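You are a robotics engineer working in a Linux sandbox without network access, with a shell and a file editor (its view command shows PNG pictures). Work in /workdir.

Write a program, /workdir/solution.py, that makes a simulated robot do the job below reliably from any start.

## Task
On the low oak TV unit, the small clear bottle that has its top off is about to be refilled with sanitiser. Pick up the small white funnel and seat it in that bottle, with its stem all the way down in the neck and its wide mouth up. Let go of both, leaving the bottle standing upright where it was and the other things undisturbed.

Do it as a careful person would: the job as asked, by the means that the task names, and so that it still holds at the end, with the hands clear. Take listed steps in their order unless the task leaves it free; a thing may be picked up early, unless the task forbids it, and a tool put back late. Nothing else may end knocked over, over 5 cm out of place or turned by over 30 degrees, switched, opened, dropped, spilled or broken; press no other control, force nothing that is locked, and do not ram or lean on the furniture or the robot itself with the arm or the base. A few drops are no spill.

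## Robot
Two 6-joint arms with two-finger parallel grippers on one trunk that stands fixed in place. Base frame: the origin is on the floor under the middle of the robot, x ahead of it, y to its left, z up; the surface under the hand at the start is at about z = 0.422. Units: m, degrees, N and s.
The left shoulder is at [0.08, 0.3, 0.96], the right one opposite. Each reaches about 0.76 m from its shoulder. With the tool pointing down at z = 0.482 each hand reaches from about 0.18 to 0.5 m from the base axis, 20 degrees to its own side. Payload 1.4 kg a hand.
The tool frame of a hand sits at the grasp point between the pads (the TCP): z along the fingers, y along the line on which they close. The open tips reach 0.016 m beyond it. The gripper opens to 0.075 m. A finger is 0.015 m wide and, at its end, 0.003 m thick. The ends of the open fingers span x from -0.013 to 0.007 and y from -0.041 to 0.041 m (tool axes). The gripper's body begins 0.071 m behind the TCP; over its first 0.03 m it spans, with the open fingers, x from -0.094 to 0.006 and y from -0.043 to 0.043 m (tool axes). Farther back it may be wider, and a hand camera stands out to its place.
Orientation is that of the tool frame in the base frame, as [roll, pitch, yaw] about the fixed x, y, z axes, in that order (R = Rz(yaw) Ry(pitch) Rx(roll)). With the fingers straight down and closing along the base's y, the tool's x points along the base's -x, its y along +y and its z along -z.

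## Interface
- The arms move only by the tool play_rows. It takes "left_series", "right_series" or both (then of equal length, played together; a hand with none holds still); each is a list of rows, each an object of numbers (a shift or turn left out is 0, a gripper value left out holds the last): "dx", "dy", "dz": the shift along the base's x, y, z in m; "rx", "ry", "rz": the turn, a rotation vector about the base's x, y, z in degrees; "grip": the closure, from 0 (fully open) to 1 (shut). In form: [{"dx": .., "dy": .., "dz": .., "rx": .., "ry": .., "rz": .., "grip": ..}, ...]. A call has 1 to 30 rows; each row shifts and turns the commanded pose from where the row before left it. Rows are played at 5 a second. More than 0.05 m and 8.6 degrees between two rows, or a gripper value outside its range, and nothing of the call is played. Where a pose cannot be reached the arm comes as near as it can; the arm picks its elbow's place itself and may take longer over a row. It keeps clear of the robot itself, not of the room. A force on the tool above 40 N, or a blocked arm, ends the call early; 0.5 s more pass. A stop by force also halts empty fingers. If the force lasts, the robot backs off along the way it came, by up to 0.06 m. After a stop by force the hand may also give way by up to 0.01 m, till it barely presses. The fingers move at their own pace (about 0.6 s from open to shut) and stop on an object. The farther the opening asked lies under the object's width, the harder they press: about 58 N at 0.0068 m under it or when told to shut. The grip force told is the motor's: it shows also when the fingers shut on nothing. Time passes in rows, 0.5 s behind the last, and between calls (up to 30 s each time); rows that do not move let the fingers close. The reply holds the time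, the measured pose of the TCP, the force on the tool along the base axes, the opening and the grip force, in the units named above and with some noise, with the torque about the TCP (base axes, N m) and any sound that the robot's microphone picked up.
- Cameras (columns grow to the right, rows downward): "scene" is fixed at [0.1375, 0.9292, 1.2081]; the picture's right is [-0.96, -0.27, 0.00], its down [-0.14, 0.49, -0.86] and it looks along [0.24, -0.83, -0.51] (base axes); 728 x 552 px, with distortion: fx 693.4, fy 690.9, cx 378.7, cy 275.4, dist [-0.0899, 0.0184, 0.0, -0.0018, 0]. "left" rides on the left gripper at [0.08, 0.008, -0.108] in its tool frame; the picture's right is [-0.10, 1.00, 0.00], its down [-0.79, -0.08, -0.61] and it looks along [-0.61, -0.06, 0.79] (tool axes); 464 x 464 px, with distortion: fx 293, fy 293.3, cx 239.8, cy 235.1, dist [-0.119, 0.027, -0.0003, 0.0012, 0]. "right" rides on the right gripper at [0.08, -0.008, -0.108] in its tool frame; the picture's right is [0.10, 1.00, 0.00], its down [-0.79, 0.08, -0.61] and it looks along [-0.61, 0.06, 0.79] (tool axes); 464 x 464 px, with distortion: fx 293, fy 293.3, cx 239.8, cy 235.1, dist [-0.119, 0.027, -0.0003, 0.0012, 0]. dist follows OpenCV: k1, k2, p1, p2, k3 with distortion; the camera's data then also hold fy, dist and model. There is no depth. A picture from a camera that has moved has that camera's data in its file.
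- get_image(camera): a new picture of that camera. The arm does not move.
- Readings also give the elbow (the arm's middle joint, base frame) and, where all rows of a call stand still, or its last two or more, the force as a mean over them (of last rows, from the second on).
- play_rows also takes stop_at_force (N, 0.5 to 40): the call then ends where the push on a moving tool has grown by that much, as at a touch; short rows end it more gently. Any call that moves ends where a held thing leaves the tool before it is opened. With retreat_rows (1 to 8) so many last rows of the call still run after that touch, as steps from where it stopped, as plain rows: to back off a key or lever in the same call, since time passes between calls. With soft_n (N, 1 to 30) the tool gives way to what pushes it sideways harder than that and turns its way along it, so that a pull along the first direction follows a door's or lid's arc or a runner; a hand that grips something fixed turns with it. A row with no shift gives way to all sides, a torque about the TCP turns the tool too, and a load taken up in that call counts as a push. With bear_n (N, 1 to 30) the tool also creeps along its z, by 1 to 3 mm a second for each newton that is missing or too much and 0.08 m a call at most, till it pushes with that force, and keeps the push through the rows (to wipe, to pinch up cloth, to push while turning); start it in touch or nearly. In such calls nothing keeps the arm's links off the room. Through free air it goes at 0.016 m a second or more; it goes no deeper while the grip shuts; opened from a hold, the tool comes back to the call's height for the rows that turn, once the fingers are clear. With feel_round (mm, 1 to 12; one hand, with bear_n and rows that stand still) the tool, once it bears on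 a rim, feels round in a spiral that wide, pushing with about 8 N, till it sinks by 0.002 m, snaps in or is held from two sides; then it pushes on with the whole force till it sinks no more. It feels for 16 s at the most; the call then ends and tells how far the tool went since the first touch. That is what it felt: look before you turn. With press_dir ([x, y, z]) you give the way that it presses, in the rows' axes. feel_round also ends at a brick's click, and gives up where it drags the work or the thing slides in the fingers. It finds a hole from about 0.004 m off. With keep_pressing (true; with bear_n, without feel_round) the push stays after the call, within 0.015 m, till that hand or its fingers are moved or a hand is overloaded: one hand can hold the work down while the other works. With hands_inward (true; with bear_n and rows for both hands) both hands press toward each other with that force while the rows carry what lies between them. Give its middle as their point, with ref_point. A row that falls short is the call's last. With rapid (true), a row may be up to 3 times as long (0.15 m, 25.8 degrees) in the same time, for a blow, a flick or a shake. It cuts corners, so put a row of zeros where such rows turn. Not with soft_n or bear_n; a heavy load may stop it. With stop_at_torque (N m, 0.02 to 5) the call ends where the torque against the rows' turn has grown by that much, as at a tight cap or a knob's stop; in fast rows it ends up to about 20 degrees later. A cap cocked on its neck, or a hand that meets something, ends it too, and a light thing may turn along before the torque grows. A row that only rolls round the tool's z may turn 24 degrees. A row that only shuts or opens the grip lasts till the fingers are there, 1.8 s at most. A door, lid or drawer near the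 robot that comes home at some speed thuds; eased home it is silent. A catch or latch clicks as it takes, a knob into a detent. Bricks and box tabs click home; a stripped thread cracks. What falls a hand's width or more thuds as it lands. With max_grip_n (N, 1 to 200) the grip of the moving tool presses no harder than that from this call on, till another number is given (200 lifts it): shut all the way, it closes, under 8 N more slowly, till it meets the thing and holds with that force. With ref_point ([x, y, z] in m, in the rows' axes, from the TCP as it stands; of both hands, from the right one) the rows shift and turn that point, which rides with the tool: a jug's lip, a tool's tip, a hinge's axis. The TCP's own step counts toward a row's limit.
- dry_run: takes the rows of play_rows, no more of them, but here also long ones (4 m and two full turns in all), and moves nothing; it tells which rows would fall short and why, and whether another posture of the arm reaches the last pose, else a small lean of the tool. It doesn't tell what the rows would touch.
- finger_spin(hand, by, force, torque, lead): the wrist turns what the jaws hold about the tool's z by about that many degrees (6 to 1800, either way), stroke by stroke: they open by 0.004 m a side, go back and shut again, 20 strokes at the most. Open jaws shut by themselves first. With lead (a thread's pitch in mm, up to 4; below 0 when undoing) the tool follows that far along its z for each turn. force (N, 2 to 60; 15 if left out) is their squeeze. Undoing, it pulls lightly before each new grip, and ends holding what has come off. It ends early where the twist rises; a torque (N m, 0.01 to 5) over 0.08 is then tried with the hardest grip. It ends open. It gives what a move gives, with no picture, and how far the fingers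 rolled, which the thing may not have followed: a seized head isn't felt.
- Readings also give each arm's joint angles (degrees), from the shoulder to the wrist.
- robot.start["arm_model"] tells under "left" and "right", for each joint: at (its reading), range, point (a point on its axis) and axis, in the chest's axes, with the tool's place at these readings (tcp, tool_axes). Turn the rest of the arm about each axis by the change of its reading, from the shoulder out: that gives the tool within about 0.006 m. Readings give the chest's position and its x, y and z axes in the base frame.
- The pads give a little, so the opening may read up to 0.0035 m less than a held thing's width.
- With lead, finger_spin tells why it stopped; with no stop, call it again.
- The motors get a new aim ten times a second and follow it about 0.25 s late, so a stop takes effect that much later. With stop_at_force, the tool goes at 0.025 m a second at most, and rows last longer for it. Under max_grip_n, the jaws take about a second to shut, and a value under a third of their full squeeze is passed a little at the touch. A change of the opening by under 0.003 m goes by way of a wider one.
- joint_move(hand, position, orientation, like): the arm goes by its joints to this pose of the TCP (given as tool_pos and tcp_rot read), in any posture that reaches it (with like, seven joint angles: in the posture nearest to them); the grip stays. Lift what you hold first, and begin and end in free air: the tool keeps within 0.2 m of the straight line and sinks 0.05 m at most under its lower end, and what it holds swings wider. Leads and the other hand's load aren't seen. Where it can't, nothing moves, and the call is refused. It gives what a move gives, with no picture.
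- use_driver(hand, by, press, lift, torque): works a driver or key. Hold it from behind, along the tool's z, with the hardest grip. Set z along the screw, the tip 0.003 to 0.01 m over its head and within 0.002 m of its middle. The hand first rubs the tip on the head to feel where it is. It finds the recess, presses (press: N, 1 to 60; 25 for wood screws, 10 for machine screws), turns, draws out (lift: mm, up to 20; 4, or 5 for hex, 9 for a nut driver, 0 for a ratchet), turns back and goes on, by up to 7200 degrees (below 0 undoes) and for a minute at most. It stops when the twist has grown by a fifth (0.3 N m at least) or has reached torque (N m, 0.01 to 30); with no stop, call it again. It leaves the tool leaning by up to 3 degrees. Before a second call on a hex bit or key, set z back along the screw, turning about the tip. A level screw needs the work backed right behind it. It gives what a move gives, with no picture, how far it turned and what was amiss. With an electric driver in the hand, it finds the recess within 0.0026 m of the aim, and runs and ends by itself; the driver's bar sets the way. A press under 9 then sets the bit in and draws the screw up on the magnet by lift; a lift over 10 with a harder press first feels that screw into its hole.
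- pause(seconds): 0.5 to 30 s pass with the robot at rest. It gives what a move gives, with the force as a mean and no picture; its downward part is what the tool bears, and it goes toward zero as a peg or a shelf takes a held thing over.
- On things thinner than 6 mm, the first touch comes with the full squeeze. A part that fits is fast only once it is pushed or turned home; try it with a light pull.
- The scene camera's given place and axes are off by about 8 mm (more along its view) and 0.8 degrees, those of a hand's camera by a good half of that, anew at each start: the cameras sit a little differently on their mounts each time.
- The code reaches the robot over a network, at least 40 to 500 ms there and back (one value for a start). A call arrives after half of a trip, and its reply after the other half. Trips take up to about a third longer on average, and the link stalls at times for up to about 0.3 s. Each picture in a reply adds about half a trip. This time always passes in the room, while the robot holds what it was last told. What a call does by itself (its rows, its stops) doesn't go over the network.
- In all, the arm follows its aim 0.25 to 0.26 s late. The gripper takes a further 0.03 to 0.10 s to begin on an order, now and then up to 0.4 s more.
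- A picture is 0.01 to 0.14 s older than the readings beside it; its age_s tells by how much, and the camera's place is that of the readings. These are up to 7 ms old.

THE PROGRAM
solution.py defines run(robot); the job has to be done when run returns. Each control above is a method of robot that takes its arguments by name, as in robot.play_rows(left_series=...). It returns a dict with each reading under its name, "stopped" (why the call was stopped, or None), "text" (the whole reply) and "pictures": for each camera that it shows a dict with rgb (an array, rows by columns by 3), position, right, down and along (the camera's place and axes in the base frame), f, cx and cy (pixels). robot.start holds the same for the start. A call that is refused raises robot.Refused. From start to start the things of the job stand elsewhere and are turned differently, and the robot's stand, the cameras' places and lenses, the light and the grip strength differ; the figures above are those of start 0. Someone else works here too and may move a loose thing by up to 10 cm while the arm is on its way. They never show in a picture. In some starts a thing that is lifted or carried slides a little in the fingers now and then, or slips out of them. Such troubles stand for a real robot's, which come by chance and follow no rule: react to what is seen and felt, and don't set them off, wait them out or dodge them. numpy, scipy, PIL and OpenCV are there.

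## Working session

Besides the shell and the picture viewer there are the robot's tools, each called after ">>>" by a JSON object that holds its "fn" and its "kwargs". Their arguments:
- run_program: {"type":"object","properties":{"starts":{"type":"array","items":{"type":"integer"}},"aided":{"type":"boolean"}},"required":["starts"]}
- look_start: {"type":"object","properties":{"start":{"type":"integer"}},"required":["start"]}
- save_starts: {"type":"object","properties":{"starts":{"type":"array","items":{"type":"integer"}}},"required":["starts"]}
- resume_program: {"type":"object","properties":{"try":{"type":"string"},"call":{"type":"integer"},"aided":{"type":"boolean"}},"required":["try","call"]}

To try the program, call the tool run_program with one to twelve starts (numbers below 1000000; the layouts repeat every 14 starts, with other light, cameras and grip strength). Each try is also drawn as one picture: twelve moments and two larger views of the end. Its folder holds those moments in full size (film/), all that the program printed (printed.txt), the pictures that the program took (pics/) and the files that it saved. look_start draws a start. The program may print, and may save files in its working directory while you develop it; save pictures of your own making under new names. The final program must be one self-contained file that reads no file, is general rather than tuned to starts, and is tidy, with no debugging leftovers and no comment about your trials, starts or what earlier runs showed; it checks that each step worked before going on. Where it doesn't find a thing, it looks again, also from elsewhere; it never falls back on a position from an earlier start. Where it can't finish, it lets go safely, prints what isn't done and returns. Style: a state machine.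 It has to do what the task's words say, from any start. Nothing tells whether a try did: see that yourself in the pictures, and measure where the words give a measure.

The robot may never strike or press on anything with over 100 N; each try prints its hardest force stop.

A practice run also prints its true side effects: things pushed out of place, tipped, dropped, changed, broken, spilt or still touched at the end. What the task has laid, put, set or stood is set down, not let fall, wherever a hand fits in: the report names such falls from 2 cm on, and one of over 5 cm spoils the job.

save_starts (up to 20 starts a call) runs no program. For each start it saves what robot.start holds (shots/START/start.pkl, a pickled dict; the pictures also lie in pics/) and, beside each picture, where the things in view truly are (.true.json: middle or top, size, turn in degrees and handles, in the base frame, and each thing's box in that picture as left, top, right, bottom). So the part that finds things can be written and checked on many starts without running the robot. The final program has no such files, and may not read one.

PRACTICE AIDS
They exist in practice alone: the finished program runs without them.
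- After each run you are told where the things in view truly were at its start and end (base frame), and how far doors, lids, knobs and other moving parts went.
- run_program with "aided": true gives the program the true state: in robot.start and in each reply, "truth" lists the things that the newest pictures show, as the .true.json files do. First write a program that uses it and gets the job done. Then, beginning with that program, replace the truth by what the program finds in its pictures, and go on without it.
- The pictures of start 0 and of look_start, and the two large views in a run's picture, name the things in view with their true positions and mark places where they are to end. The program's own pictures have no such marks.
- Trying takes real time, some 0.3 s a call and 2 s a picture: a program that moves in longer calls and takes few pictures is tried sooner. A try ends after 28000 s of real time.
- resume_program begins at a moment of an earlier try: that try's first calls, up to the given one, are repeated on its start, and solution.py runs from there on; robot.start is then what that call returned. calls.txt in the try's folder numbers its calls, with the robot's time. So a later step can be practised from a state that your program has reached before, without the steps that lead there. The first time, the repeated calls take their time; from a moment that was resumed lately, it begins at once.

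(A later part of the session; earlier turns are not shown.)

>>> {"fn": "run_program", "kwargs": {"starts": [16,6,23,26,27,30,39,41], "aided": true}}

```text
start 16: the program ran to its end; ended at 270 s after 121 calls; force stops 0; side effects: none; picture: runs/011_start16/film.png
truly, at the start (base frame, m): small funnel middle [0.53, 0.112, 0.445], turned 147.0 degrees; small white-topped spray bottle middle [0.621, -0.085, 0.467], turned 98.0 degrees; large black pump head middle [0.409, -0.158, 0.654], slid to -0.0 (shut 0.0, open 0.014); large black pump top middle [0.405, -0.163, 0.531], turned 165.0 degrees; large black-topped pump bottle middle [0.405, -0.163, 0.52], turned 165.0 degrees; small pink pump middle [0.565, -0.005, 0.533], slid to -0.0 (shut 0.0, open 0.006); pink pump top middle [0.561, -0.001, 0.474], turned -41.0 degrees; small pink-topped lotion bottle middle [0.561, -0.001, 0.467], turned -41.0 degrees; pink spray button middle [0.623, 0.057, 0.533], slid to -0.0 (shut 0.0, open 0.005); clear spray cover middle [0.623, 0.057, 0.529], turned -35.0 degrees; pink spray top middle [0.623, 0.057, 0.475], turned -35.0 degrees; small pink-topped spray bottle middle [0.623, 0.057, 0.467], turned -35.0 degrees
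truly, at the end (base frame, m): small funnel middle [0.621, -0.085, 0.515], turned 112.0 degrees; small white-topped spray bottle middle [0.621, -0.085, 0.467], turned 97.0 degrees; large black pump head middle [0.409, -0.158, 0.654], slid to -0.0 (shut 0.0, open 0.014); large black pump top middle [0.405, -0.163, 0.531], turned 165.0 degrees; large black-topped pump bottle middle [0.405, -0.163, 0.52], turned 165.0 degrees
truly, parts that move: large black pump head slides from 0 (shut) to 14 (open) mm: -0 at the start, -0 to -0 on the way, -0 at the end; small pink pump slides from 0 (shut) to 6 (open) mm: -0 at the start, -0 to -0 on the way, -0 at the end; pink spray button slides from 0 (shut) to 5 (open) mm: -0 at the start, -0 to -0 on the way, -0 at the end; white spray button slides from 0 (shut) to 5 (open) mm: -0 at the start, -0 to -0 on the way, -0 at the end
Done: the funnel is seated in the bottle.

start 6: the program ran to its end; ended at 335 s after 158 calls; force stops 0; side effects: none; picture: runs/011_start6/film.png
truly, at the start (base frame, m): small funnel middle [0.473, 0.064, 0.445], turned 59.0 degrees; small white-topped spray bottle middle [0.414, -0.107, 0.467], turned -81.0 degrees; large black pump head middle [0.373, -0.193, 0.654], slid to -0.0 (shut 0.0, open 0.014); large black pump top middle [0.37, -0.199, 0.531], turned 165.0 degrees; large black-topped pump bottle middle [0.37, -0.199, 0.52], turned 165.0 degrees; small pink pump middle [0.529, -0.04, 0.533], slid to -0.0 (shut 0.0, open 0.006); pink pump top middle [0.525, -0.037, 0.474], turned -41.0 degrees; pink spray button middle [0.587, 0.022, 0.533], slid to -0.0 (shut 0.0, open 0.005); clear spray cover middle [0.587, 0.022, 0.529], turned -35.0 degrees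; small pink-topped lotion bottle middle [0.525, -0.037, 0.467], turned -41.0 degrees; pink spray top middle [0.587, 0.022, 0.475], turned -35.0 degrees; small pink-topped spray bottle middle [0.587, 0.022, 0.467], turned -35.0 degrees
truly, at the end (base frame, m): small funnel middle [0.414, -0.107, 0.515], turned -7.0 degrees; small white-topped spray bottle middle [0.414, -0.107, 0.467], turned -81.0 degrees; large black pump head middle [0.373, -0.193, 0.654], slid to -0.0 (shut 0.0, open 0.014); large black pump top middle [0.37, -0.199, 0.531], turned 165.0 degrees; large black-topped pump bottle middle [0.37, -0.199, 0.52], turned 165.0 degrees; small pink pump middle [0.529, -0.04, 0.533], slid to -0.0 (shut 0.0, open 0.006)
truly, parts that move: large black pump head slides from 0 (shut) to 14 (open) mm: -0 at the start, -0 to -0 on the way, -0 at the end; small pink pump slides from 0 (shut) to 6 (open) mm: -0 at the start, -0 to -0 on the way, -0 at the end; pink spray button slides from 0 (shut) to 5 (open) mm: -0 at the start, -0 to -0 on the way, -0 at the end; white spray button slides from 0 (shut) to 5 (open) mm: -0 at the start, -0 to -0 on the way, -0 at the end
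Done: the funnel is seated in the bottle.

start 23: the program ran to its end; ended at 130 s after 61 calls; force stops 0; side effects: none; picture: runs/011_start23/film.png
truly, at the start (base frame, m): small funnel middle [0.56, 0.16, 0.445], turned -67.0 degrees; small white-topped spray bottle middle [0.477, 0.087, 0.467], turned 123.0 degrees; large black pump head middle [0.444, -0.123, 0.654], slid to -0.0 (shut 0.0, open 0.014); large black pump top middle [0.441, -0.128, 0.531], turned 165.0 degrees; large black-topped pump bottle middle [0.441, -0.128, 0.52], turned 165.0 degrees; small pink pump middle [0.6, 0.031, 0.533], slid to -0.0 (shut 0.0, open 0.006); pink pump top middle [0.596, 0.034, 0.474], turned -41.0 degrees; pink spray button middle [0.658, 0.092, 0.533], slid to -0.0 (shut 0.0, open 0.005); clear spray cover middle [0.658, 0.092, 0.529], turned -35.0 degrees
truly, at the end (base frame, m): small funnel middle [0.477, 0.087, 0.515], turned -44.0 degrees; small white-topped spray bottle middle [0.477, 0.087, 0.467], turned 123.0 degrees; large black pump head middle [0.444, -0.123, 0.654], slid to -0.0 (shut 0.0, open 0.014); large black pump top middle [0.441, -0.128, 0.531], turned 165.0 degrees; large black-topped pump bottle middle [0.441, -0.128, 0.52], turned 165.0 degrees
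truly, parts that move: large black pump head slides from 0 (shut) to 14 (open) mm: -0 at the start, -0 to -0 on the way, -0 at the end; small pink pump slides from 0 (shut) to 6 (open) mm: -0 at the start, -0 to -0 on the way, -0 at the end; pink spray button slides from 0 (shut) to 5 (open) mm: -0 at the start, -0 to -0 on the way, -0 at the end; white spray button slides from 0 (shut) to 5 (open) mm: -0 at the start, -0 to -0 on the way, -0 at the end
Done: the funnel is seated in the bottle.

start 26: the program ran to its end; ended at 301 s after 113 calls; force stops 0; side effects: none; picture: runs/011_start26/film.png
truly, at the start (base frame, m): small funnel middle [0.412, 0.025, 0.445], turned 106.0 degrees; small white-topped spray bottle middle [0.33, -0.032, 0.467], turned -47.0 degrees; large black pump head middle [0.373, -0.193, 0.654], slid to -0.0 (shut 0.0, open 0.014); large black pump top middle [0.37, -0.199, 0.531], turned 165.0 degrees; large black-topped pump bottle middle [0.37, -0.199, 0.52], turned 165.0 degrees; small pink pump middle [0.529, -0.04, 0.533], slid to -0.0 (shut 0.0, open 0.006); pink spray button middle [0.587, 0.022, 0.533], slid to -0.0 (shut 0.0, open 0.005); clear spray cover middle [0.587, 0.022, 0.529], turned -35.0 degrees; pink pump top middle [0.525, -0.037, 0.474], turned -41.0 degrees; pink spray top middle [0.587, 0.022, 0.475], turned -35.0 degrees; small pink-topped lotion bottle middle [0.525, -0.037, 0.467], turned -41.0 degrees; small pink-topped spray bottle middle [0.587, 0.022, 0.467], turned -35.0 degrees
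truly, at the end (base frame, m): small funnel middle [0.33, -0.032, 0.515], turned -25.0 degrees; small white-topped spray bottle middle [0.33, -0.032, 0.467], turned -47.0 degrees; large black pump head middle [0.373, -0.193, 0.654], slid to -0.0 (shut 0.0, open 0.014); large black pump top middle [0.37, -0.199, 0.531], turned 165.0 degrees; large black-topped pump bottle middle [0.37, -0.199, 0.52], turned 165.0 degrees
truly, parts that move: large black pump head slides from 0 (shut) to 14 (open) mm: -0 at the start, -0 to -0 on the way, -0 at the end; small pink pump slides from 0 (shut) to 6 (open) mm: -0 at the start, -0 to -0 on the way, -0 at the end; pink spray button slides from 0 (shut) to 5 (open) mm: -0 at the start, -0 to -0 on the way, -0 at the end; white spray button slides from 0 (shut) to 5 (open) mm: -0 at the start, -0 to -0 on the way, -0 at the end
Done: the funnel is seated in the bottle.

start 27: the program ran to its end; ended at 346 s after 196 calls; force stops 0; side effects: none; picture: runs/011_start27/film.png
truly, at the start (base frame, m): small funnel middle [0.504, 0.022, 0.445], turned 142.0 degrees; small white-topped spray bottle middle [0.639, -0.097, 0.467], turned -24.0 degrees; large black pump head middle [0.444, -0.193, 0.654], slid to -0.0 (shut 0.0, open 0.014); large black pump top middle [0.441, -0.199, 0.531], turned 165.0 degrees; large black-topped pump bottle middle [0.441, -0.199, 0.52], turned 165.0 degrees; small pink pump middle [0.6, -0.04, 0.533], slid to -0.0 (shut 0.0, open 0.006); pink pump top middle [0.596, -0.037, 0.474], turned -41.0 degrees; small pink-topped lotion bottle middle [0.596, -0.037, 0.467], turned -41.0 degrees; pink spray button middle [0.658, 0.022, 0.533], slid to -0.0 (shut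 0.0, open 0.005); clear spray cover middle [0.658, 0.022, 0.529], turned -35.0 degrees; pink spray top middle [0.658, 0.022, 0.475], turned -35.0 degrees
truly, at the end (base frame, m): small funnel middle [0.64, -0.1, 0.515], turned 120.0 degrees; small white-topped spray bottle middle [0.64, -0.1, 0.467], turned -22.0 degrees; large black pump head middle [0.444, -0.193, 0.654], slid to -0.0 (shut 0.0, open 0.014); large black pump top middle [0.441, -0.199, 0.531], turned 165.0 degrees; large black-topped pump bottle middle [0.441, -0.199, 0.52], turned 165.0 degrees
truly, parts that move: large black pump head slides from 0 (shut) to 14 (open) mm: -0 at the start, -0 to -0 on the way, -0 at the end; small pink pump slides from 0 (shut) to 6 (open) mm: -0 at the start, -0 to -0 on the way, -0 at the end; pink spray button slides from 0 (shut) to 5 (open) mm: -0 at the start, -0 to -0 on the way, -0 at the end; white spray button slides from 0 (shut) to 5 (open) mm: -0 at the start, -0 to -0 on the way, -0 at the end
Done: the funnel is seated in the bottle.

start 30: the program ran to its end; ended at 327 s after 144 calls; force stops 0; side effects: none; picture: runs/011_start30/film.png
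truly, at the start (base frame, m): small funnel middle [0.53, 0.112, 0.445], turned 147.0 degrees; small white-topped spray bottle middle [0.621, -0.085, 0.467], turned 98.0 degrees; large black pump head middle [0.409, -0.158, 0.654], slid to -0.0 (shut 0.0, open 0.014); large black pump top middle [0.405, -0.163, 0.531], turned 165.0 degrees; large black-topped pump bottle middle [0.405, -0.163, 0.52], turned 165.0 degrees; small pink pump middle [0.565, -0.005, 0.533], slid to -0.0 (shut 0.0, open 0.006); pink spray button middle [0.623, 0.057, 0.533], slid to -0.0 (shut 0.0, open 0.005); clear spray cover middle [0.623, 0.057, 0.529], turned -35.0 degrees; pink pump top middle [0.561, -0.001, 0.474], turned -41.0 degrees; pink spray top middle [0.623, 0.057, 0.475], turned -35.0 degrees; small pink-topped lotion bottle middle [0.561, -0.001, 0.467], turned -41.0 degrees; small pink-topped spray bottle middle [0.623, 0.057, 0.467], turned -35.0 degrees
truly, at the end (base frame, m): small funnel middle [0.621, -0.084, 0.515], turned 150.0 degrees; small white-topped spray bottle middle [0.621, -0.084, 0.467], turned 98.0 degrees; large black pump head middle [0.409, -0.158, 0.654], slid to -0.0 (shut 0.0, open 0.014); large black pump top middle [0.405, -0.163, 0.531], turned 165.0 degrees; large black-topped pump bottle middle [0.405, -0.163, 0.52], turned 165.0 degrees
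truly, parts that move: large black pump head slides from 0 (shut) to 14 (open) mm: -0 at the start, -0 to -0 on the way, -0 at the end; small pink pump slides from 0 (shut) to 6 (open) mm: -0 at the start, -0 to -0 on the way, -0 at the end; pink spray button slides from 0 (shut) to 5 (open) mm: -0 at the start, -0 to -0 on the way, -0 at the end; white spray button slides from 0 (shut) to 5 (open) mm: -0 at the start, -0 to -0 on the way, -0 at the end
Done: the funnel is seated in the bottle.

start 39: the program ran to its end; ended at 699 s after 293 calls; force stops 0; side effects: none; picture: runs/011_start39/film.png
truly, at the start (base frame, m): small funnel middle [0.426, 0.028, 0.445], turned -70.0 degrees; small white-topped spray bottle middle [0.626, -0.129, 0.467], turned -176.0 degrees; large black pump head middle [0.409, -0.158, 0.654], slid to -0.0 (shut 0.0, open 0.014); large black pump top middle [0.405, -0.163, 0.531], turned 165.0 degrees; small pink pump middle [0.565, -0.005, 0.533], slid to -0.0 (shut 0.0, open 0.006); pink spray button middle [0.623, 0.057, 0.533], slid to -0.0 (shut 0.0, open 0.005); clear spray cover middle [0.623, 0.057, 0.529], turned -35.0 degrees; pink pump top middle [0.561, -0.001, 0.474], turned -41.0 degrees; pink spray top middle [0.623, 0.057, 0.475], turned -35.0 degrees; small pink-topped lotion bottle middle [0.561, -0.001, 0.467], turned -41.0 degrees; small pink-topped spray bottle middle [0.623, 0.057, 0.467], turned -35.0 degrees; large black-topped pump bottle middle [0.405, -0.163, 0.52], turned 165.0 degrees; white spray button middle [0.725, 0.092, 0.432], slid to -0.0 (shut 0.0, open 0.005); clear spray cover middle [0.728, 0.089, 0.432], turned -135.0 degrees; white spray top middle [0.766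, 0.05, 0.436], turned -135.0 degrees
truly, at the end (base frame, m): small funnel middle [0.625, -0.13, 0.515], turned 45.0 degrees; small white-topped spray bottle middle [0.625, -0.13, 0.467], turned -174.0 degrees; large black pump head middle [0.409, -0.158, 0.654], slid to -0.0 (shut 0.0, open 0.014); large black pump top middle [0.405, -0.163, 0.531], turned 165.0 degrees; large black-topped pump bottle middle [0.405, -0.163, 0.52], turned 165.0 degrees
truly, parts that move: large black pump head slides from 0 (shut) to 14 (open) mm: -0 at the start, -0 to -0 on the way, -0 at the end; small pink pump slides from 0 (shut) to 6 (open) mm: -0 at the start, -0 to -0 on the way, -0 at the end; pink spray button slides from 0 (shut) to 5 (open) mm: -0 at the start, -0 to -0 on the way, -0 at the end; white spray button slides from 0 (shut) to 5 (open) mm: -0 at the start, -0 to -0 on the way, -0 at the end
Done: the funnel is seated in the bottle.

start 41: the program ran to its end; ended at 139 s after 69 calls; force stops 0; side effects: none; picture: runs/011_start41/film.png
truly, at the start (base frame, m): small funnel middle [0.504, 0.022, 0.445], turned 142.0 degrees; small white-topped spray bottle middle [0.639, -0.097, 0.467], turned -24.0 degrees; large black pump head middle [0.444, -0.193, 0.654], slid to -0.0 (shut 0.0, open 0.014); large black pump top middle [0.441, -0.199, 0.531], turned 165.0 degrees; large black-topped pump bottle middle [0.441, -0.199, 0.52], turned 165.0 degrees; small pink pump middle [0.6, -0.04, 0.533], slid to -0.0 (shut 0.0, open 0.006); pink pump top middle [0.596, -0.037, 0.474], turned -41.0 degrees; pink spray button middle [0.658, 0.022, 0.533], slid to -0.0 (shut 0.0, open 0.005); clear spray cover middle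 [0.658, 0.022, 0.529], turned -35.0 degrees; pink spray top middle [0.658, 0.022, 0.475], turned -35.0 degrees; small pink-topped lotion bottle middle [0.596, -0.037, 0.467], turned -41.0 degrees; small pink-topped spray bottle middle [0.658, 0.022, 0.467], turned -35.0 degrees
truly, at the end (base frame, m): small funnel middle [0.639, -0.097, 0.515], turned 134.0 degrees; small white-topped spray bottle middle [0.639, -0.097, 0.467], turned -25.0 degrees; large black pump head middle [0.444, -0.193, 0.654], slid to -0.0 (shut 0.0, open 0.014); large black pump top middle [0.441, -0.199, 0.531], turned 165.0 degrees; large black-topped pump bottle middle [0.441, -0.199, 0.52], turned 165.0 degrees
truly, parts that move: large black pump head slides from 0 (shut) to 14 (open) mm: -0 at the start, -0 to -0 on the way, -0 at the end; small pink pump slides from 0 (shut) to 6 (open) mm: -0 at the start, -0 to -0 on the way, -0 at the end; pink spray button slides from 0 (shut) to 5 (open) mm: -0 at the start, -0 to -0 on the way, -0 at the end; white spray button slides from 0 (shut) to 5 (open) mm: -0 at the start, -0 to -0 on the way, -0 at the end
Done: the funnel is seated in the bottle.
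```

```bash
cd /workdir; ls; ls runs | tail -30; wc -l src/*.py
```

```text
__pycache__
cache
data
dev
pics
runs
shots
solution.py
src
start0
006_start7
007_start0
008_start0
008_start10
008_start12
008_start13
008_start2
008_start6
009_start10
009_start11
009_start13
009_start3
009_start6
009_start9
010_start11
010_start14
010_start15
010_start16
010_start18
010_start19
010_start21
010_start8
011_start16
011_start23
011_start26
011_start27
011_start30
011_start39
011_start41
011_start6
   79 src/a_head.py
  231 src/b_vision.py
   87 src/c_scan.py
  261 src/d_arm.py
  106 src/e_room.py
  145 src/f_plan.py
  438 src/g_job.py
 1347 total
```

```bash
cd /workdir; cat dev/sum.sh; cat dev/keep.sh; cat dev/build.py; cat dev/hook.py; bash dev/sum.sh 011
```

```text
#!/bin/bash
# one line of states per try
bash /workdir/dev/keep.sh
for d in /workdir/runs/$1_start*; do echo -n "$(basename $d): "; grep -E "^==|^  plan|Error|stopped|cpu" $d/trace.txt | sed -E "s/^== ([a-z_]+) call ([0-9]+).*/\1/; s/^  plan \('(.)[a-z]*', '(.)', '[^']*', '[^']*', (-?[0-9]+), '\[[^ ]* [^ ]* (...).*/(\1\2\3>\4)/; s/^  plan None/(none)/" | tr '\n' ' '; grep "^==" $d/trace.txt | tail -1 | grep -o "t=[0-9]*"; done
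#!/bin/bash
for d in /workdir/runs/*_start*; do b=$(basename $d); if [ -d $d/pics ] && [ ! -d /workdir/data/$b ]; then mkdir -p /workdir/data/$b; cp -l $d/pics/* /workdir/data/$b/ 2>/dev/null || cp $d/pics/* /workdir/data/$b/; fi; done
import glob,sys
src=''.join(open(f).read() for f in sorted(glob.glob('/workdir/src/*.py')))
open('/workdir/dev/core.py','w').write(src)
if len(sys.argv)>1:
    open('/workdir/solution.py','w').write(src+''.join('\n\n'+open(f).read() for f in sys.argv[1:] if f!='final'))
import pickle as _pk, time as _tm, traceback as _tb
_LOG = []; _TR = open("trace.txt", "w") if __name__ != "core" else None
_LAST = {}; _COUNT = {}; _MAX_SURVEYS = 7
def _f(v, k=1000): return "[" + " ".join("%.1f" % (x * k) for x in v) + "]"
def _p(p):
    if not p: return "None"
    if p.axis[2] > .9: return _f(p.pos) + _f(np.degrees(p.axis[:2]), 1)
    return _f(p.pos) + "<yaw %.0f tilt %.0f>" % (np.degrees(np.arctan2(p.axis[1], p.axis[0])), np.degrees(np.arccos(p.axis[2])))
def _say(*a):
    print(*a, file=_TR, flush=True)
def _truth():
    out = ""
    for t in _LAST.get("truth", []):
        if t["name"] == "small funnel": out += " TF%s t%s" % ([round(c * 1000) for c in t["centre"]], t["tilt"])
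        if t["name"] == "small white-topped spray bottle": out += " TB%s t%s" % ([round(c * 1000) for c in t["centre"][:2]], t["tilt"])
    return out
def trace(tag, **k):
    n = len(_LOG)
    if tag == "state":
        a = k["job"].arm
        _COUNT[k["name"]] = _COUNT.get(k["name"], 0) + 1
        if _COUNT.get("survey", 0) > _MAX_SURVEYS or _COUNT.get("align", 0) > 9: raise RuntimeError("dev abort")
        _say("== %s call %d t=%.0f %s %s gap %.1f held %s" % (k["name"], n, _LAST.get("clock", 0), a.name, _f(a.pos), a.gap * 1000, _p(k["job"].held)))
    elif tag in ("find_near", "track"):
        _say("  #%d %s %s %.2f %s d%s" % (n, tag, "F" if k["shape"] is FUNNEL else "B", k["agree"], _p(k["pose"]), _f(k["pose"].pos - k["expected"].pos) if k["pose"] else ""), _truth())
        _FITS.append((n, tag, "F" if k["shape"] is FUNNEL else "B", k["view"].pos, k["view"].axes, k["pose"] and tuple(k["pose"]), k["agree"], tuple(k["expected"]), np.packbits(k["view"].free > .5)))
    elif tag == "room":
        r = k["room"]
        _FITS.append((n, "room", "R", [(v.pos, v.axes, np.packbits(v.free > .5)) for v in k["views"]], None, None, 0, None))
        _say("  room F", _p(r.funnel), "B", _p(r.bottle), [_f(p.top) for p in r.posts], r.wall and (round(np.degrees(np.arctan2(r.wall[0][1], r.wall[0][0]))), round(r.wall[1], 3)), _truth())
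    elif tag == "plan":
        l = k["leg"]
        _say("  plan", l and (l.arm.name, "A" if l.grip.opening > .03 else "B" if l.grip.seats else "C", _f(l.grip.hold.pos), _f(l.grip.hold.axis, 100), round(np.degrees(np.arctan2(-l.grip.hold.axis[0], -l.grip.hold.axis[2]))), _p(l.target)))
    else:
        _say("  " + tag, *["%s %s" % (a, _p(b) if isinstance(b, Pose) else _f(b) if isinstance(b, np.ndarray) else b) for a, b in k.items()])
_FITS = []
class _Spy:
    def __init__(self, robot): self._r = robot; self.start = robot.start; self.Refused = robot.Refused
    def __getattr__(self, name):
        def call(**k):
            r = getattr(self._r, name)(**k)
            _LAST.update({a: r[a] for a in ("truth", "clock") if a in r})
            _LOG.append((name, k, _slim(r)))
            return r
        return call
def _slim(r):
    r = dict(r)
    r["pictures"] = {c: {a: b for a, b in p.items() if a != "rgb"} for c, p in (r.get("pictures") or {}).items()}
    return r
_run = run
def run(robot):
    t0 = _tm.process_time()
    try:
        _run(_Spy(robot))
    except Exception:
        _say(_tb.format_exc()); print(_tb.format_exc()[-60:])
    finally:
        _say("cpu %.0f" % (_tm.process_time() - t0))
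        _pk.dump(dict(start=_slim(robot.start), log=_LOG, fits=_FITS), open("log.pkl", "wb"))
011_start16: survey choose (lA38>469) approach reach (lA38>469) grip carry set_down survey choose (rA48>538) approach reach (rA42>538) grip carry align centre insert check finish cpu 94 t=264
011_start23: survey choose (lA42>538) approach reach (lA42>538) grip carry align centre insert check finish cpu 32 t=124
011_start26: survey choose (lA30>538) approach reach (lA30>538) survey choose (lB28>538) approach reach (lA34>538) survey choose (lB28>538) approach reach (lB18>538) grip carry align centre insert check finish cpu 106 t=294
011_start27: survey choose (rA42>538) approach reach (rA42>538) grip carry align centre withdraw align recover choose (rA76>444) carry set_down survey choose (rA42>538) approach reach (rA42>538) grip carry align centre withdraw align centre insert withdraw align centre insert check finish cpu 94 t=341
011_start30: survey choose (lB48>538) approach reach (lA38>469) grip carry set_down survey choose (rA50>538) approach reach (rA42>538) grip carry align centre insert withdraw align centre insert check finish cpu 124 t=321
011_start39: survey choose (rA46>538) approach reach (rA46>538) grip carry align centre withdraw align centre withdraw align centre insert withdraw align centre withdraw recover choose (rA59>444) carry set_down recover choose (rA59>444) carry set_down recover choose (rA67>444) carry set_down recover choose (rA66>444) carry set_down recover   stopped why   File "solution.py", line 556, in play     raise Stopped(reply["stopped"]) <run_path>.Stopped: stopped in row 8 (right hand): the held thing left the tool; the commanded pose is now the measured one recover survey choose (lA114>444) approach reach (lA114>444) survey choose (lA114>444) approach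 survey choose (rB18>538) approach reach (rB18>538) grip carry align centre insert withdraw align centre insert withdraw align centre insert check finish cpu 215 t=693
011_start41: survey choose (rB8>538) approach reach (rB18>538) grip carry align centre insert check finish cpu 44 t=133
011_start6: survey choose (lA46>538) approach reach (lA42>538) grip carry align centre insert withdraw align centre insert withdraw align centre insert withdraw align centre insert withdraw recover choose (lA45>535) carry align centre withdraw align centre insert withdraw align centre insert check finish cpu 146 t=326
```

```bash
cd /workdir; cat src/a_head.py src/b_vision.py src/c_scan.py
```

```text
"""Seat the small white funnel in the open clear bottle on the TV unit.

The funnel is gripped across its rim. Funnel, bottle and fingers are located by
fitting their outlines to the pictures, and the last centimetres of each move
are steered by what the hand's own camera sees. Lengths are in metres.
"""
from collections import namedtuple

import cv2
import numpy as np
from scipy.spatial.transform import Rotation

UP = np.array([0.0, 0.0, 1.0])
LEVEL = np.array([1.0, 1.0, 0.0])
TABLE_Z = 0.422
TABLE_DEPTH = 0.37  # from its front edge to the wall
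TABLE_AREA = ((0.20, -0.42), (0.80, 0.40))  # the part of the room that is searched
FUNNEL_HEIGHT, FUNNEL_RADIUS = 0.0475, 0.024
BOTTLE_HEIGHT = 0.091
SEAT = 0.0255  # height of a seated funnel's rim over the neck
OPEN_GAP = 0.075

Pose = namedtuple("Pose", "pos axis")  # middle of a round thing's mouth, and the way it faces


# ---------------------------------------------------------------- geometry

def unit(v):
    return v / np.maximum(np.linalg.norm(v, axis=-1, keepdims=True), 1e-12)


def length(v):
    return np.linalg.norm(v, axis=-1)


def dot(a, b):
    return np.sum(a * b, axis=-1)


def turn(vector):
    return Rotation.from_rotvec(vector).as_matrix()


def turn_onto(a, b):
    """The smallest rotation vector that takes direction a to direction b."""
    cross = np.cross(a, b)
    return unit(cross) * np.arctan2(length(cross), a @ b)


def degrees_between(a, b):
    return np.degrees(length(turn_onto(a, b)))


def bearing(angle):
    return np.stack([np.cos(angle), np.sin(angle), np.zeros_like(angle)], -1)


def frame_along(axis):
    """Axes whose z is the given one and whose y is level."""
    y = np.cross(UP, axis)
    y = unit(y) if length(y) > 1e-6 else np.array([0.0, 1.0, 0.0])
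    return np.column_stack([np.cross(y, axis), y, axis])


def at_height(pos, z):
    return pos * LEVEL + UP * z


def lattice(*axes):
    return np.stack(np.meshgrid(*axes, indexing="ij"), -1).reshape(-1, len(axes))


def along_lines(corners, count):
    """Evenly spread points on a chain of lines, and the chain's direction at each."""
    corners = np.asarray(corners, float)
    sides = np.diff(corners, axis=0)
    shares = (np.arange(count) + 0.5) / count
    points = corners[:-1, None] + sides[:, None] * shares[:, None]
    return points.reshape(-1, corners.shape[1]), np.repeat(unit(sides), count, axis=0)


# ---------------------------------------------------------------- pictures

def sample(image, pixels):
    """The image's values at the given places, interpolated."""
    flat = pixels.reshape(-1, 2)
    padded = np.zeros((len(flat) // 1024 * 1024 + 1024, 2), np.float32)
    padded[:len(flat)] = flat
    values = cv2.remap(image, padded.reshape(-1, 1024, 2), None, cv2.INTER_LINEAR,
                       borderMode=cv2.BORDER_REPLICATE)
    values = values.reshape((-1,) + image.shape[2:])[:len(flat)]
    return values.reshape(pixels.shape[:-1] + image.shape[2:])


class View:
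    """A picture with its camera, and the channels that the searches work on."""

    def __init__(self, picture):
        self.pos = np.array(picture["position"], float)
        u, _, vt = np.linalg.svd(np.column_stack([picture[k] for k in ("right", "down", "along")]))
        self.axes = u @ vt
        self.focal = np.array([picture["f"], picture.get("fy", picture["f"])], float)
        self.centre = np.array([picture["cx"], picture["cy"]], float)
        self.dist = np.array(picture.get("dist", np.zeros(5)), float)

        self.rgb = cv2.GaussianBlur(np.asarray(picture["rgb"], np.float32), (0, 0), 0.6)
        red, green, blue = cv2.split(cv2.GaussianBlur(self.rgb, (0, 0), 1.0) + 1.0)
        brown = (red > 1.2 * green) & (blue < 0.55 * red) & (red > 15)
        share = float(np.median(blue[brown] / red[brown])) if brown.sum() > 500 else 0.2
        self.wood_red = float(np.median(red[brown])) if brown.sum() > 500 else 100.0
        # Oak in any shade is near zero in this channel; white and clear plastic stand out.
        self.pale = self.rgb[..., 2] - share * self.rgb[..., 0]
        self.paleness = (blue / red - share) / (1 - share)
        self.wood = ((self.paleness < 0.22) & (red > 1.05 * green) & (red > 10)).astype(np.float32)
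        whitish = (self.paleness > 0.6) & (red > 0.5 * self.wood_red)
        oak = np.median(self.rgb[brown], axis=0) if brown.sum() > 500 else np.array([100.0, 70.0, 20.0])
        white = np.median(self.rgb[whitish], axis=0) if whitish.sum() > 500 else np.array([100.0, 100.0, 90.0])
        # Pink is what no mix of oak and white gives.
        self.pink = (self.rgb @ unit(np.cross(oak, white)) / (length(self.rgb) + 30)).astype(np.float32)
        grey = self.rgb.mean(axis=2, keepdims=True)
        self.colour = 0.4 * grey + 2 * (self.rgb - grey)  # hue counts for more than shading
        self.free = np.zeros_like(self.wood)  # where the picture shows the room
        self.free[2:-2, 2:-2] = 1

    def project(self, points):
        local = (points - self.pos) @ self.axes
        flat = np.clip(local[..., :2] / np.maximum(local[..., 2:], 1e-3), -2, 2)
        x, y = flat[..., 0], flat[..., 1]
        r2 = x * x + y * y
        k1, k2, p1, p2, k3 = self.dist
        bounded = np.minimum(r2, 2.0)
        gain = 1 + bounded * (k1 + bounded * (k2 + bounded * k3))
        u = x * gain + 2 * p1 * x * y + p2 * (r2 + 2 * x * x)
        v = y * gain + p1 * (r2 + 2 * y * y) + 2 * p2 * x * y
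        return np.stack([u, v], -1) * self.focal + self.centre

    def at(self, image, points):
        return sample(image, self.project(points))

    def shows(self, points):
        return self.at(self.free, points) > 0.99

    def pixel_size(self, point):
        return length(point - self.pos) / self.focal[0]

    def blank(self, points):
        """Mark the part of the picture that a convex body covers."""
        hull = cv2.convexHull(np.round(self.project(points)).astype(np.int32))
        cv2.fillConvexPoly(self.free, hull, 0)


# ---------------------------------------------------------------- shapes

class Shape:
    """A body of revolution: radius and height in mm, from its foot up to its mouth at zero.

    Each ring is (radius, height, kind, arc): a bright "line" or a "step" that is bright on
    its outside, on the "near" or "far" half of the body or "all" round it.
    """

    def __init__(self, profile, rings=()):
        self.profile = np.array(profile, float) / 1000
        self.rings = [(r / 1000, z / 1000, kind, arc) for r, z, kind, arc in rings]
        self.height = -self.profile[0, 1]

    def covers(self, pose, eye, points, margin=0.0):
        """Whether the lines of sight to the points pass through the body."""
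        sight = unit(points - eye)
        nearest = dot(pose.pos - pose.axis * self.height / 2 - eye, sight)
        steps = nearest[:, None] + np.linspace(-0.6, 0.6, 90) * self.height
        offset = eye + sight[:, None] * steps[..., None] - pose.pos
        z = offset @ pose.axis
        radius = np.interp(z, self.profile[:, 1], self.profile[:, 0] + margin, left=0, right=0)
        return (dot(offset, offset) - z * z < radius * radius - 1e-12).any(axis=1)

    def _contour(self, reach, rise, step):
        """Rows of (radius, height, angle, tangent's r and z, normal's r and z) on the contour."""
        chain = np.vstack([[0, self.profile[0, 1]], self.profile, [0, 0]])
        sides = np.diff(chain, axis=0)
        normals = unit(sides[:, ::-1] * [1, -1])
        rows = []
        for i, (r, z) in enumerate(self.profile):
            angles = self._angles(r, step)
            faces = [n[0] * (reach * np.cos(angles) - r) + n[1] * (rise - z) for n in normals[i:i + 2]]
            between = unit(normals[i] + normals[i + 1])
            rows += [(r, z, a, 0, 0, *between) for a in angles[faces[0] * faces[1] < 0]]
        for start, side, normal in zip(self.profile[:-1], sides[1:], normals[1:]):
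            for r, z in along_lines([start, start + side], max(1, round(length(side) / step)))[0]:
                cosine = (r - normal[1] * (rise - z) / normal[0]) / max(reach, 1e-6)
                if abs(cosine) < 1:
                    rows += [(r, z, sign * np.arccos(cosine), *side, *normal) for sign in (1, -1)]
        return rows

    @staticmethod
    def _angles(radius, step):
        count = max(10, int(2 * np.pi * radius / step))
        return (np.arange(count) + 0.5) * 2 * np.pi / count

    def edges(self, pose, eye, step):
        """Points on the edges seen from the eye, the way to each one's dark side, and its kind."""
        frame = frame_along(pose.axis)
        local = (eye - pose.pos) @ frame
        rows = self._contour(np.hypot(local[0], local[1]), local[2], step)
        kinds = ["outline"] * len(rows)
        for r, z, kind, arc in self.rings:
            angles = self._angles(r, step)
            keep = {"all": angles >= 0, "near": np.cos(angles) > 0.3, "far": np.cos(angles) < -0.3}[arc]
            rows += [(r, z, a, 0, 0, -1, 0) for a in angles[keep]]
            kinds += [kind] * int(keep.sum())
        r, z, angle, tangent_r, tangent_z, normal_r, normal_z = np.array(rows).T[..., None]
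        radial = bearing(angle[:, 0] + np.arctan2(local[1], local[0])) @ frame.T
        points = pose.pos + radial * r + pose.axis * z
        tangents = np.where(tangent_z == 0, np.cross(pose.axis, radial),
                            radial * tangent_r + pose.axis * tangent_z)
        outward = unit(np.cross(tangents, points - eye))
        outward *= np.sign(dot(outward, radial * normal_r + pose.axis * normal_z))[:, None]
        kinds = np.array(kinds)
        keep = (kinds != "outline") | ~self.covers(pose, eye, points + 0.0004 * outward)
        if not 0.1 < local[2] / length(local) < 0.7 or step > 0.002:
            keep &= kinds != "step"  # too near another edge to be told from it
        return points[keep], outward[keep], kinds[keep]


FUNNEL = Shape([(4.25, -47.8), (4.9, -27.3), (22.85, -5), (24.15, 0)], [(23.05, 0.6, "step", "near")])
BOTTLE = Shape([(14.75, -90.6), (15.55, -88.6), (15.7, -23.75), (15.25, -19.85), (10.65, -12.15), (9.25, 0)],
               [(9.7, -11.95, "line", "all"), (13.25, -90.55, "line", "far")])

WIDE_SEARCH, NARROW_SEARCH = (6, 4, 3, 2, 1.5, 1.5), (2, 1.5, 1, 1, 1.5)  # pixels to an edge, in each round of a fit


def strengths(view, points, outward, kinds, offsets):
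    """How plainly each edge shows at each offset (in pixels), and the pixels to a metre there."""
    pixels = view.project(points)
    across = (view.project(points + 1e-4 * outward) - pixels) / 1e-4
    scale, across = length(across), unit(across)
    # Bright things look a little larger than they are, and the shapes are drawn so; dark ones look smaller.
    inside, outside = (sample(view.rgb, pixels + k * across).mean(axis=1) + 1 for k in (-2.5, 2.5))
    shrunk = 0.35 * (1 - np.tanh(2 * np.log(inside / outside))) * (kinds == "outline")
    places = pixels[:, None] + across[:, None] * (offsets - shrunk[:, None])[..., None]
    half = np.where(kinds == "line", np.maximum(1.5, 0.0013 * scale), 0.7)[:, None, None] * across[:, None]
    inner, middle, outer = (sample(view.pale, places + k * half) for k in (-1, 0, 1))
    step = inner - outer
    against_other = sample(view.wood, pixels + 4 * across)[:, None] < 0.5
    contrast = length(sample(view.colour, places - half) - sample(view.colour, places + half))
    step = np.where((kinds == "outline")[:, None] & against_other, contrast, step)
    return np.where((kinds == "line")[:, None], middle - (inner + outer) / 2, step), scale


def peaks(strength, offsets, reach):
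    """Offset and height of the best peak in each row, near ones preferred."""
    inner = strength[:, 1:-1]
    is_peak = (inner >= strength[:, :-2]) & (inner >= strength[:, 2:])
    best = np.argmax(inner * is_peak * np.exp(-0.5 * (offsets[1:-1] / reach) ** 2), axis=1)
    row = np.arange(len(best))
    a, b, c = (strength[row, best + k] for k in range(3))
    fine = np.clip(0.5 * (a - c) / np.minimum(a - 2 * b + c, -1e-6), -1, 1) * (offsets[1] - offsets[0])
    return offsets[best + 1] + fine, np.maximum(b, 0) * is_peak[row, best]


def robust_solve(jacobian, misses, weights, spread, prior, prior_sd):
    """Least squares that discounts misses beyond the spread and is drawn toward a prior."""
    x = np.zeros(jacobian.shape[1])
    stiffness = (0.5 / np.asarray(prior_sd)) ** 2
    for widening in (3, 2, 1, 1, 1):
        w = weights / (1 + ((misses - jacobian @ x) / (spread * widening)) ** 2)
        x = np.linalg.solve(jacobian.T @ (jacobian * w[:, None]) + np.diag(stiffness),
                            jacobian.T @ (w * misses) + stiffness * prior)
    return x


def fit(view, shape, guess, shift_sd=0.02, tilt_sd=5.0, hidden_by=None, reaches=WIDE_SEARCH):
    """Refine a pose on the picture's edges. Gives it with the share of edges that agree."""
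    pose = guess
    step = max(0.0012, 1.5 * view.pixel_size(guess.pos))
    for reach in reaches:
        points, outward, kinds = shape.edges(pose, view.pos, step)
        keep = view.shows(points)
        if hidden_by is not None:
            keep &= ~FUNNEL.covers(hidden_by, view.pos, points, margin=0.0015)
        if keep.mean() < 0.3:
            return guess, 0.0
        points, outward, kinds = points[keep], outward[keep], kinds[keep]
        offsets = np.arange(-reach - 0.5, reach + 0.51, 0.5)
        strength, scale = strengths(view, points, outward, kinds, offsets)
        misses, heights = peaks(strength, offsets, reach)
        weights = np.clip(heights / max(np.median(heights), 4.0), 0, 1) ** 2
        tilt_axes = frame_along(pose.axis)[:, :2]
        jacobian = np.column_stack([outward, np.cross(points - pose.pos, outward) @ tilt_axes]) * scale[:, None]
        prior = np.r_[guess.pos - pose.pos, turn_onto(pose.axis, guess.axis) @ tilt_axes]
        x = robust_solve(jacobian, misses, weights, reach / 4, prior, [shift_sd] * 3 + [np.radians(tilt_sd)] * 2)
        pose = Pose(pose.pos + x[:3], turn(tilt_axes @ x[3:]) @ pose.axis)
    agree = (np.abs(misses - jacobian @ x) < 0.8) & (heights > 3)
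    return pose, float(agree.mean())


def match(view, shape, pose, shifts, on_wood=True, hidden_by=None):
    """How well the shape fits the picture at each shift from the pose, from 0 to 1."""
    pixel = view.pixel_size(pose.pos)
    points, outward, kinds = shape.edges(pose, view.pos, max(0.003, 2.5 * pixel))
    half = outward * max(0.0016, 1.5 * pixel)
    places = points + shifts[:, None]
    seen = view.shows(places)
    if hidden_by is not None:
        seen &= ~FUNNEL.covers(hidden_by, view.pos, points, margin=0.002)
    inner, middle, outer = (view.at(view.pale, places + k * half) for k in (-1, 0, 1))
    step = inner - outer if on_wood else np.abs(inner - outer)
    strength = np.where(kinds == "line", 2 * middle - inner - outer, step)
    clear = np.tanh(strength / (4 + 0.5 * np.abs(np.minimum(inner, outer)) * on_wood + 0.1 * view.wood_red))
    weights = np.where(kinds == "outline", 1.0, 0.4) * seen
    return dot(clear, weights) / np.maximum(weights.sum(axis=1), 0.6 * np.sum(kinds == "outline"))


# ---------------------------------------------------------------- finding things

LYING = np.arctan2(FUNNEL_RADIUS - FUNNEL.profile[0, 0], FUNNEL_HEIGHT)  # slope of a lying funnel's axis
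STANDING = Pose(UP * (TABLE_Z + FUNNEL_HEIGHT), UP)
UPSIDE_DOWN = Pose(UP * TABLE_Z, -UP)
BOTTLE_STANDING = Pose(UP * (TABLE_Z + BOTTLE_HEIGHT), UP)


def lying(angle):
    return Pose(UP * (TABLE_Z + FUNNEL_RADIUS * np.cos(LYING)),
                bearing(angle) * np.cos(LYING) + UP * np.sin(LYING))


def scan(view, shape, stances, area=TABLE_AREA, least=0.55):
    """The places on the table where the shape may be in one of the stances, best first."""
    step = max(0.002, 1.6 * view.pixel_size(np.r_[np.mean(area, axis=0), TABLE_Z]))
    places = lattice(*(np.arange(lo, hi, step) for lo, hi in zip(*area)), [0.0])
    ring = bearing(np.arange(8) * np.pi / 4) * 0.04
    found = []
    for stance in stances:
        middles = places + stance.pos - stance.axis * shape.height / 4
        likely = view.shows(middles) & (view.at(view.wood, middles) < 0.5)
        likely[likely] = view.at(view.wood, at_height(middles[likely], TABLE_Z + 0.01)[:, None] + ring).mean(1) > 0.3
        kept = places[likely]
        _, tiles = np.unique(np.floor(kept[:, :2] / (12 * step)) @ [1000, 1], return_inverse=True)
        for tile in range(tiles.max(initial=-1) + 1):
            group = kept[tiles == tile]
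            middle = group.mean(axis=0)
            scores = match(view, shape, Pose(stance.pos + middle, stance.axis), group - middle)
            if scores.max() > least:
                found.append((scores.max(), Pose(stance.pos + group[scores.argmax()], stance.axis)))
    best = []
    for score, pose in sorted(found, key=lambda f: -f[0]):
        if all(length((pose.pos - other.pos) * LEVEL) > 0.028 for _, other in best):
            best.append((score, pose))
    return best


def cap_pinkness(view, bottle):
    """How pink it is where a cap on this bottle would be; None if that place is hidden."""
    cap = bottle.pos + lattice([-0.004, 0, 0.004], [-0.004, 0, 0.004], [-0.008, -0.003, 0.002])
    if view.shows(cap).mean() < 0.6:
        return None
    return float(np.median(view.at(view.pink, cap[view.shows(cap)])))


def scan_pump(view):
    """The likeliest place of the tall pump bottle: a clear body on the oak under a black top."""
    places = lattice(*(np.arange(lo, hi, 0.004) for lo, hi in zip(*TABLE_AREA)), [TABLE_Z])
    brightness = view.rgb.max(axis=2) / view.wood_red
    black = ((brightness < 0.6) & (view.wood < 0.5)).astype(np.float32)
    clear = ((view.pale > 0.12 * view.wood_red) & (view.wood < 0.5)).astype(np.float32)
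    places = places[view.shows(places + UP * 0.2) & (view.at(black, places + UP * 0.2) > 0.5)]

    def share(image, radius, heights):
        offsets = (bearing(np.arange(8) * np.pi / 4) * radius + UP * np.array(heights)[:, None, None]).reshape(-1, 3)
        points = places[:, None] + offsets
        seen = view.shows(points)
        return dot(view.at(image, points), seen) / np.maximum(seen.sum(axis=1), len(offsets) / 2)

    scores = (share(black, 0.011, [0.195, 0.205]) * share(black, 0.003, [0.22, 0.235])
              * share(clear, 0.018, [0.01, 0.04, 0.07, 0.1, 0.13]) * (1 - share(black, 0.03, [0.19]))
              * np.minimum(1, 2 * share(view.wood, 0.06, [0.0])))
    if scores.max(initial=0) < 0.3:
        return []
    return [(scores.max(), Pose(places[scores > 0.9 * scores.max()].mean(axis=0), UP))]


def find_wall(views):
    """The table's far edge as (direction away from the robot, distance), or None."""
    places = lattice(np.arange(0.1, 1.0, 0.005), np.arange(-0.6, 0.5, 0.005), [TABLE_Z])
    seen = sum(view.shows(places).astype(float) for view in views)
    wood = sum(view.at(view.wood * view.free, places) for view in views) / np.maximum(seen, 1)
    places, wood = places[seen > 0], wood[seen > 0]
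    best = (30, None)
    for away in bearing(np.radians(np.arange(-100, 100, 1.5))):
        distance = places @ away
        band = np.maximum(distance / 0.005, 0).astype(int)
        total, count = (np.convolve(np.bincount(band, w, 300), np.ones(4) / 4, "valid") for w in (wood, 0 * wood + 1))
        share = total / np.maximum(count, 1)
        drop = (share[:-5] - share[5:]) * np.minimum(count[:-5], count[5:])
        drop[:40] = 0
        if drop.max() > best[0]:
            best = (drop.max(), (away, (drop.argmax() + 4.5) * 0.005))
    return best[1]
```

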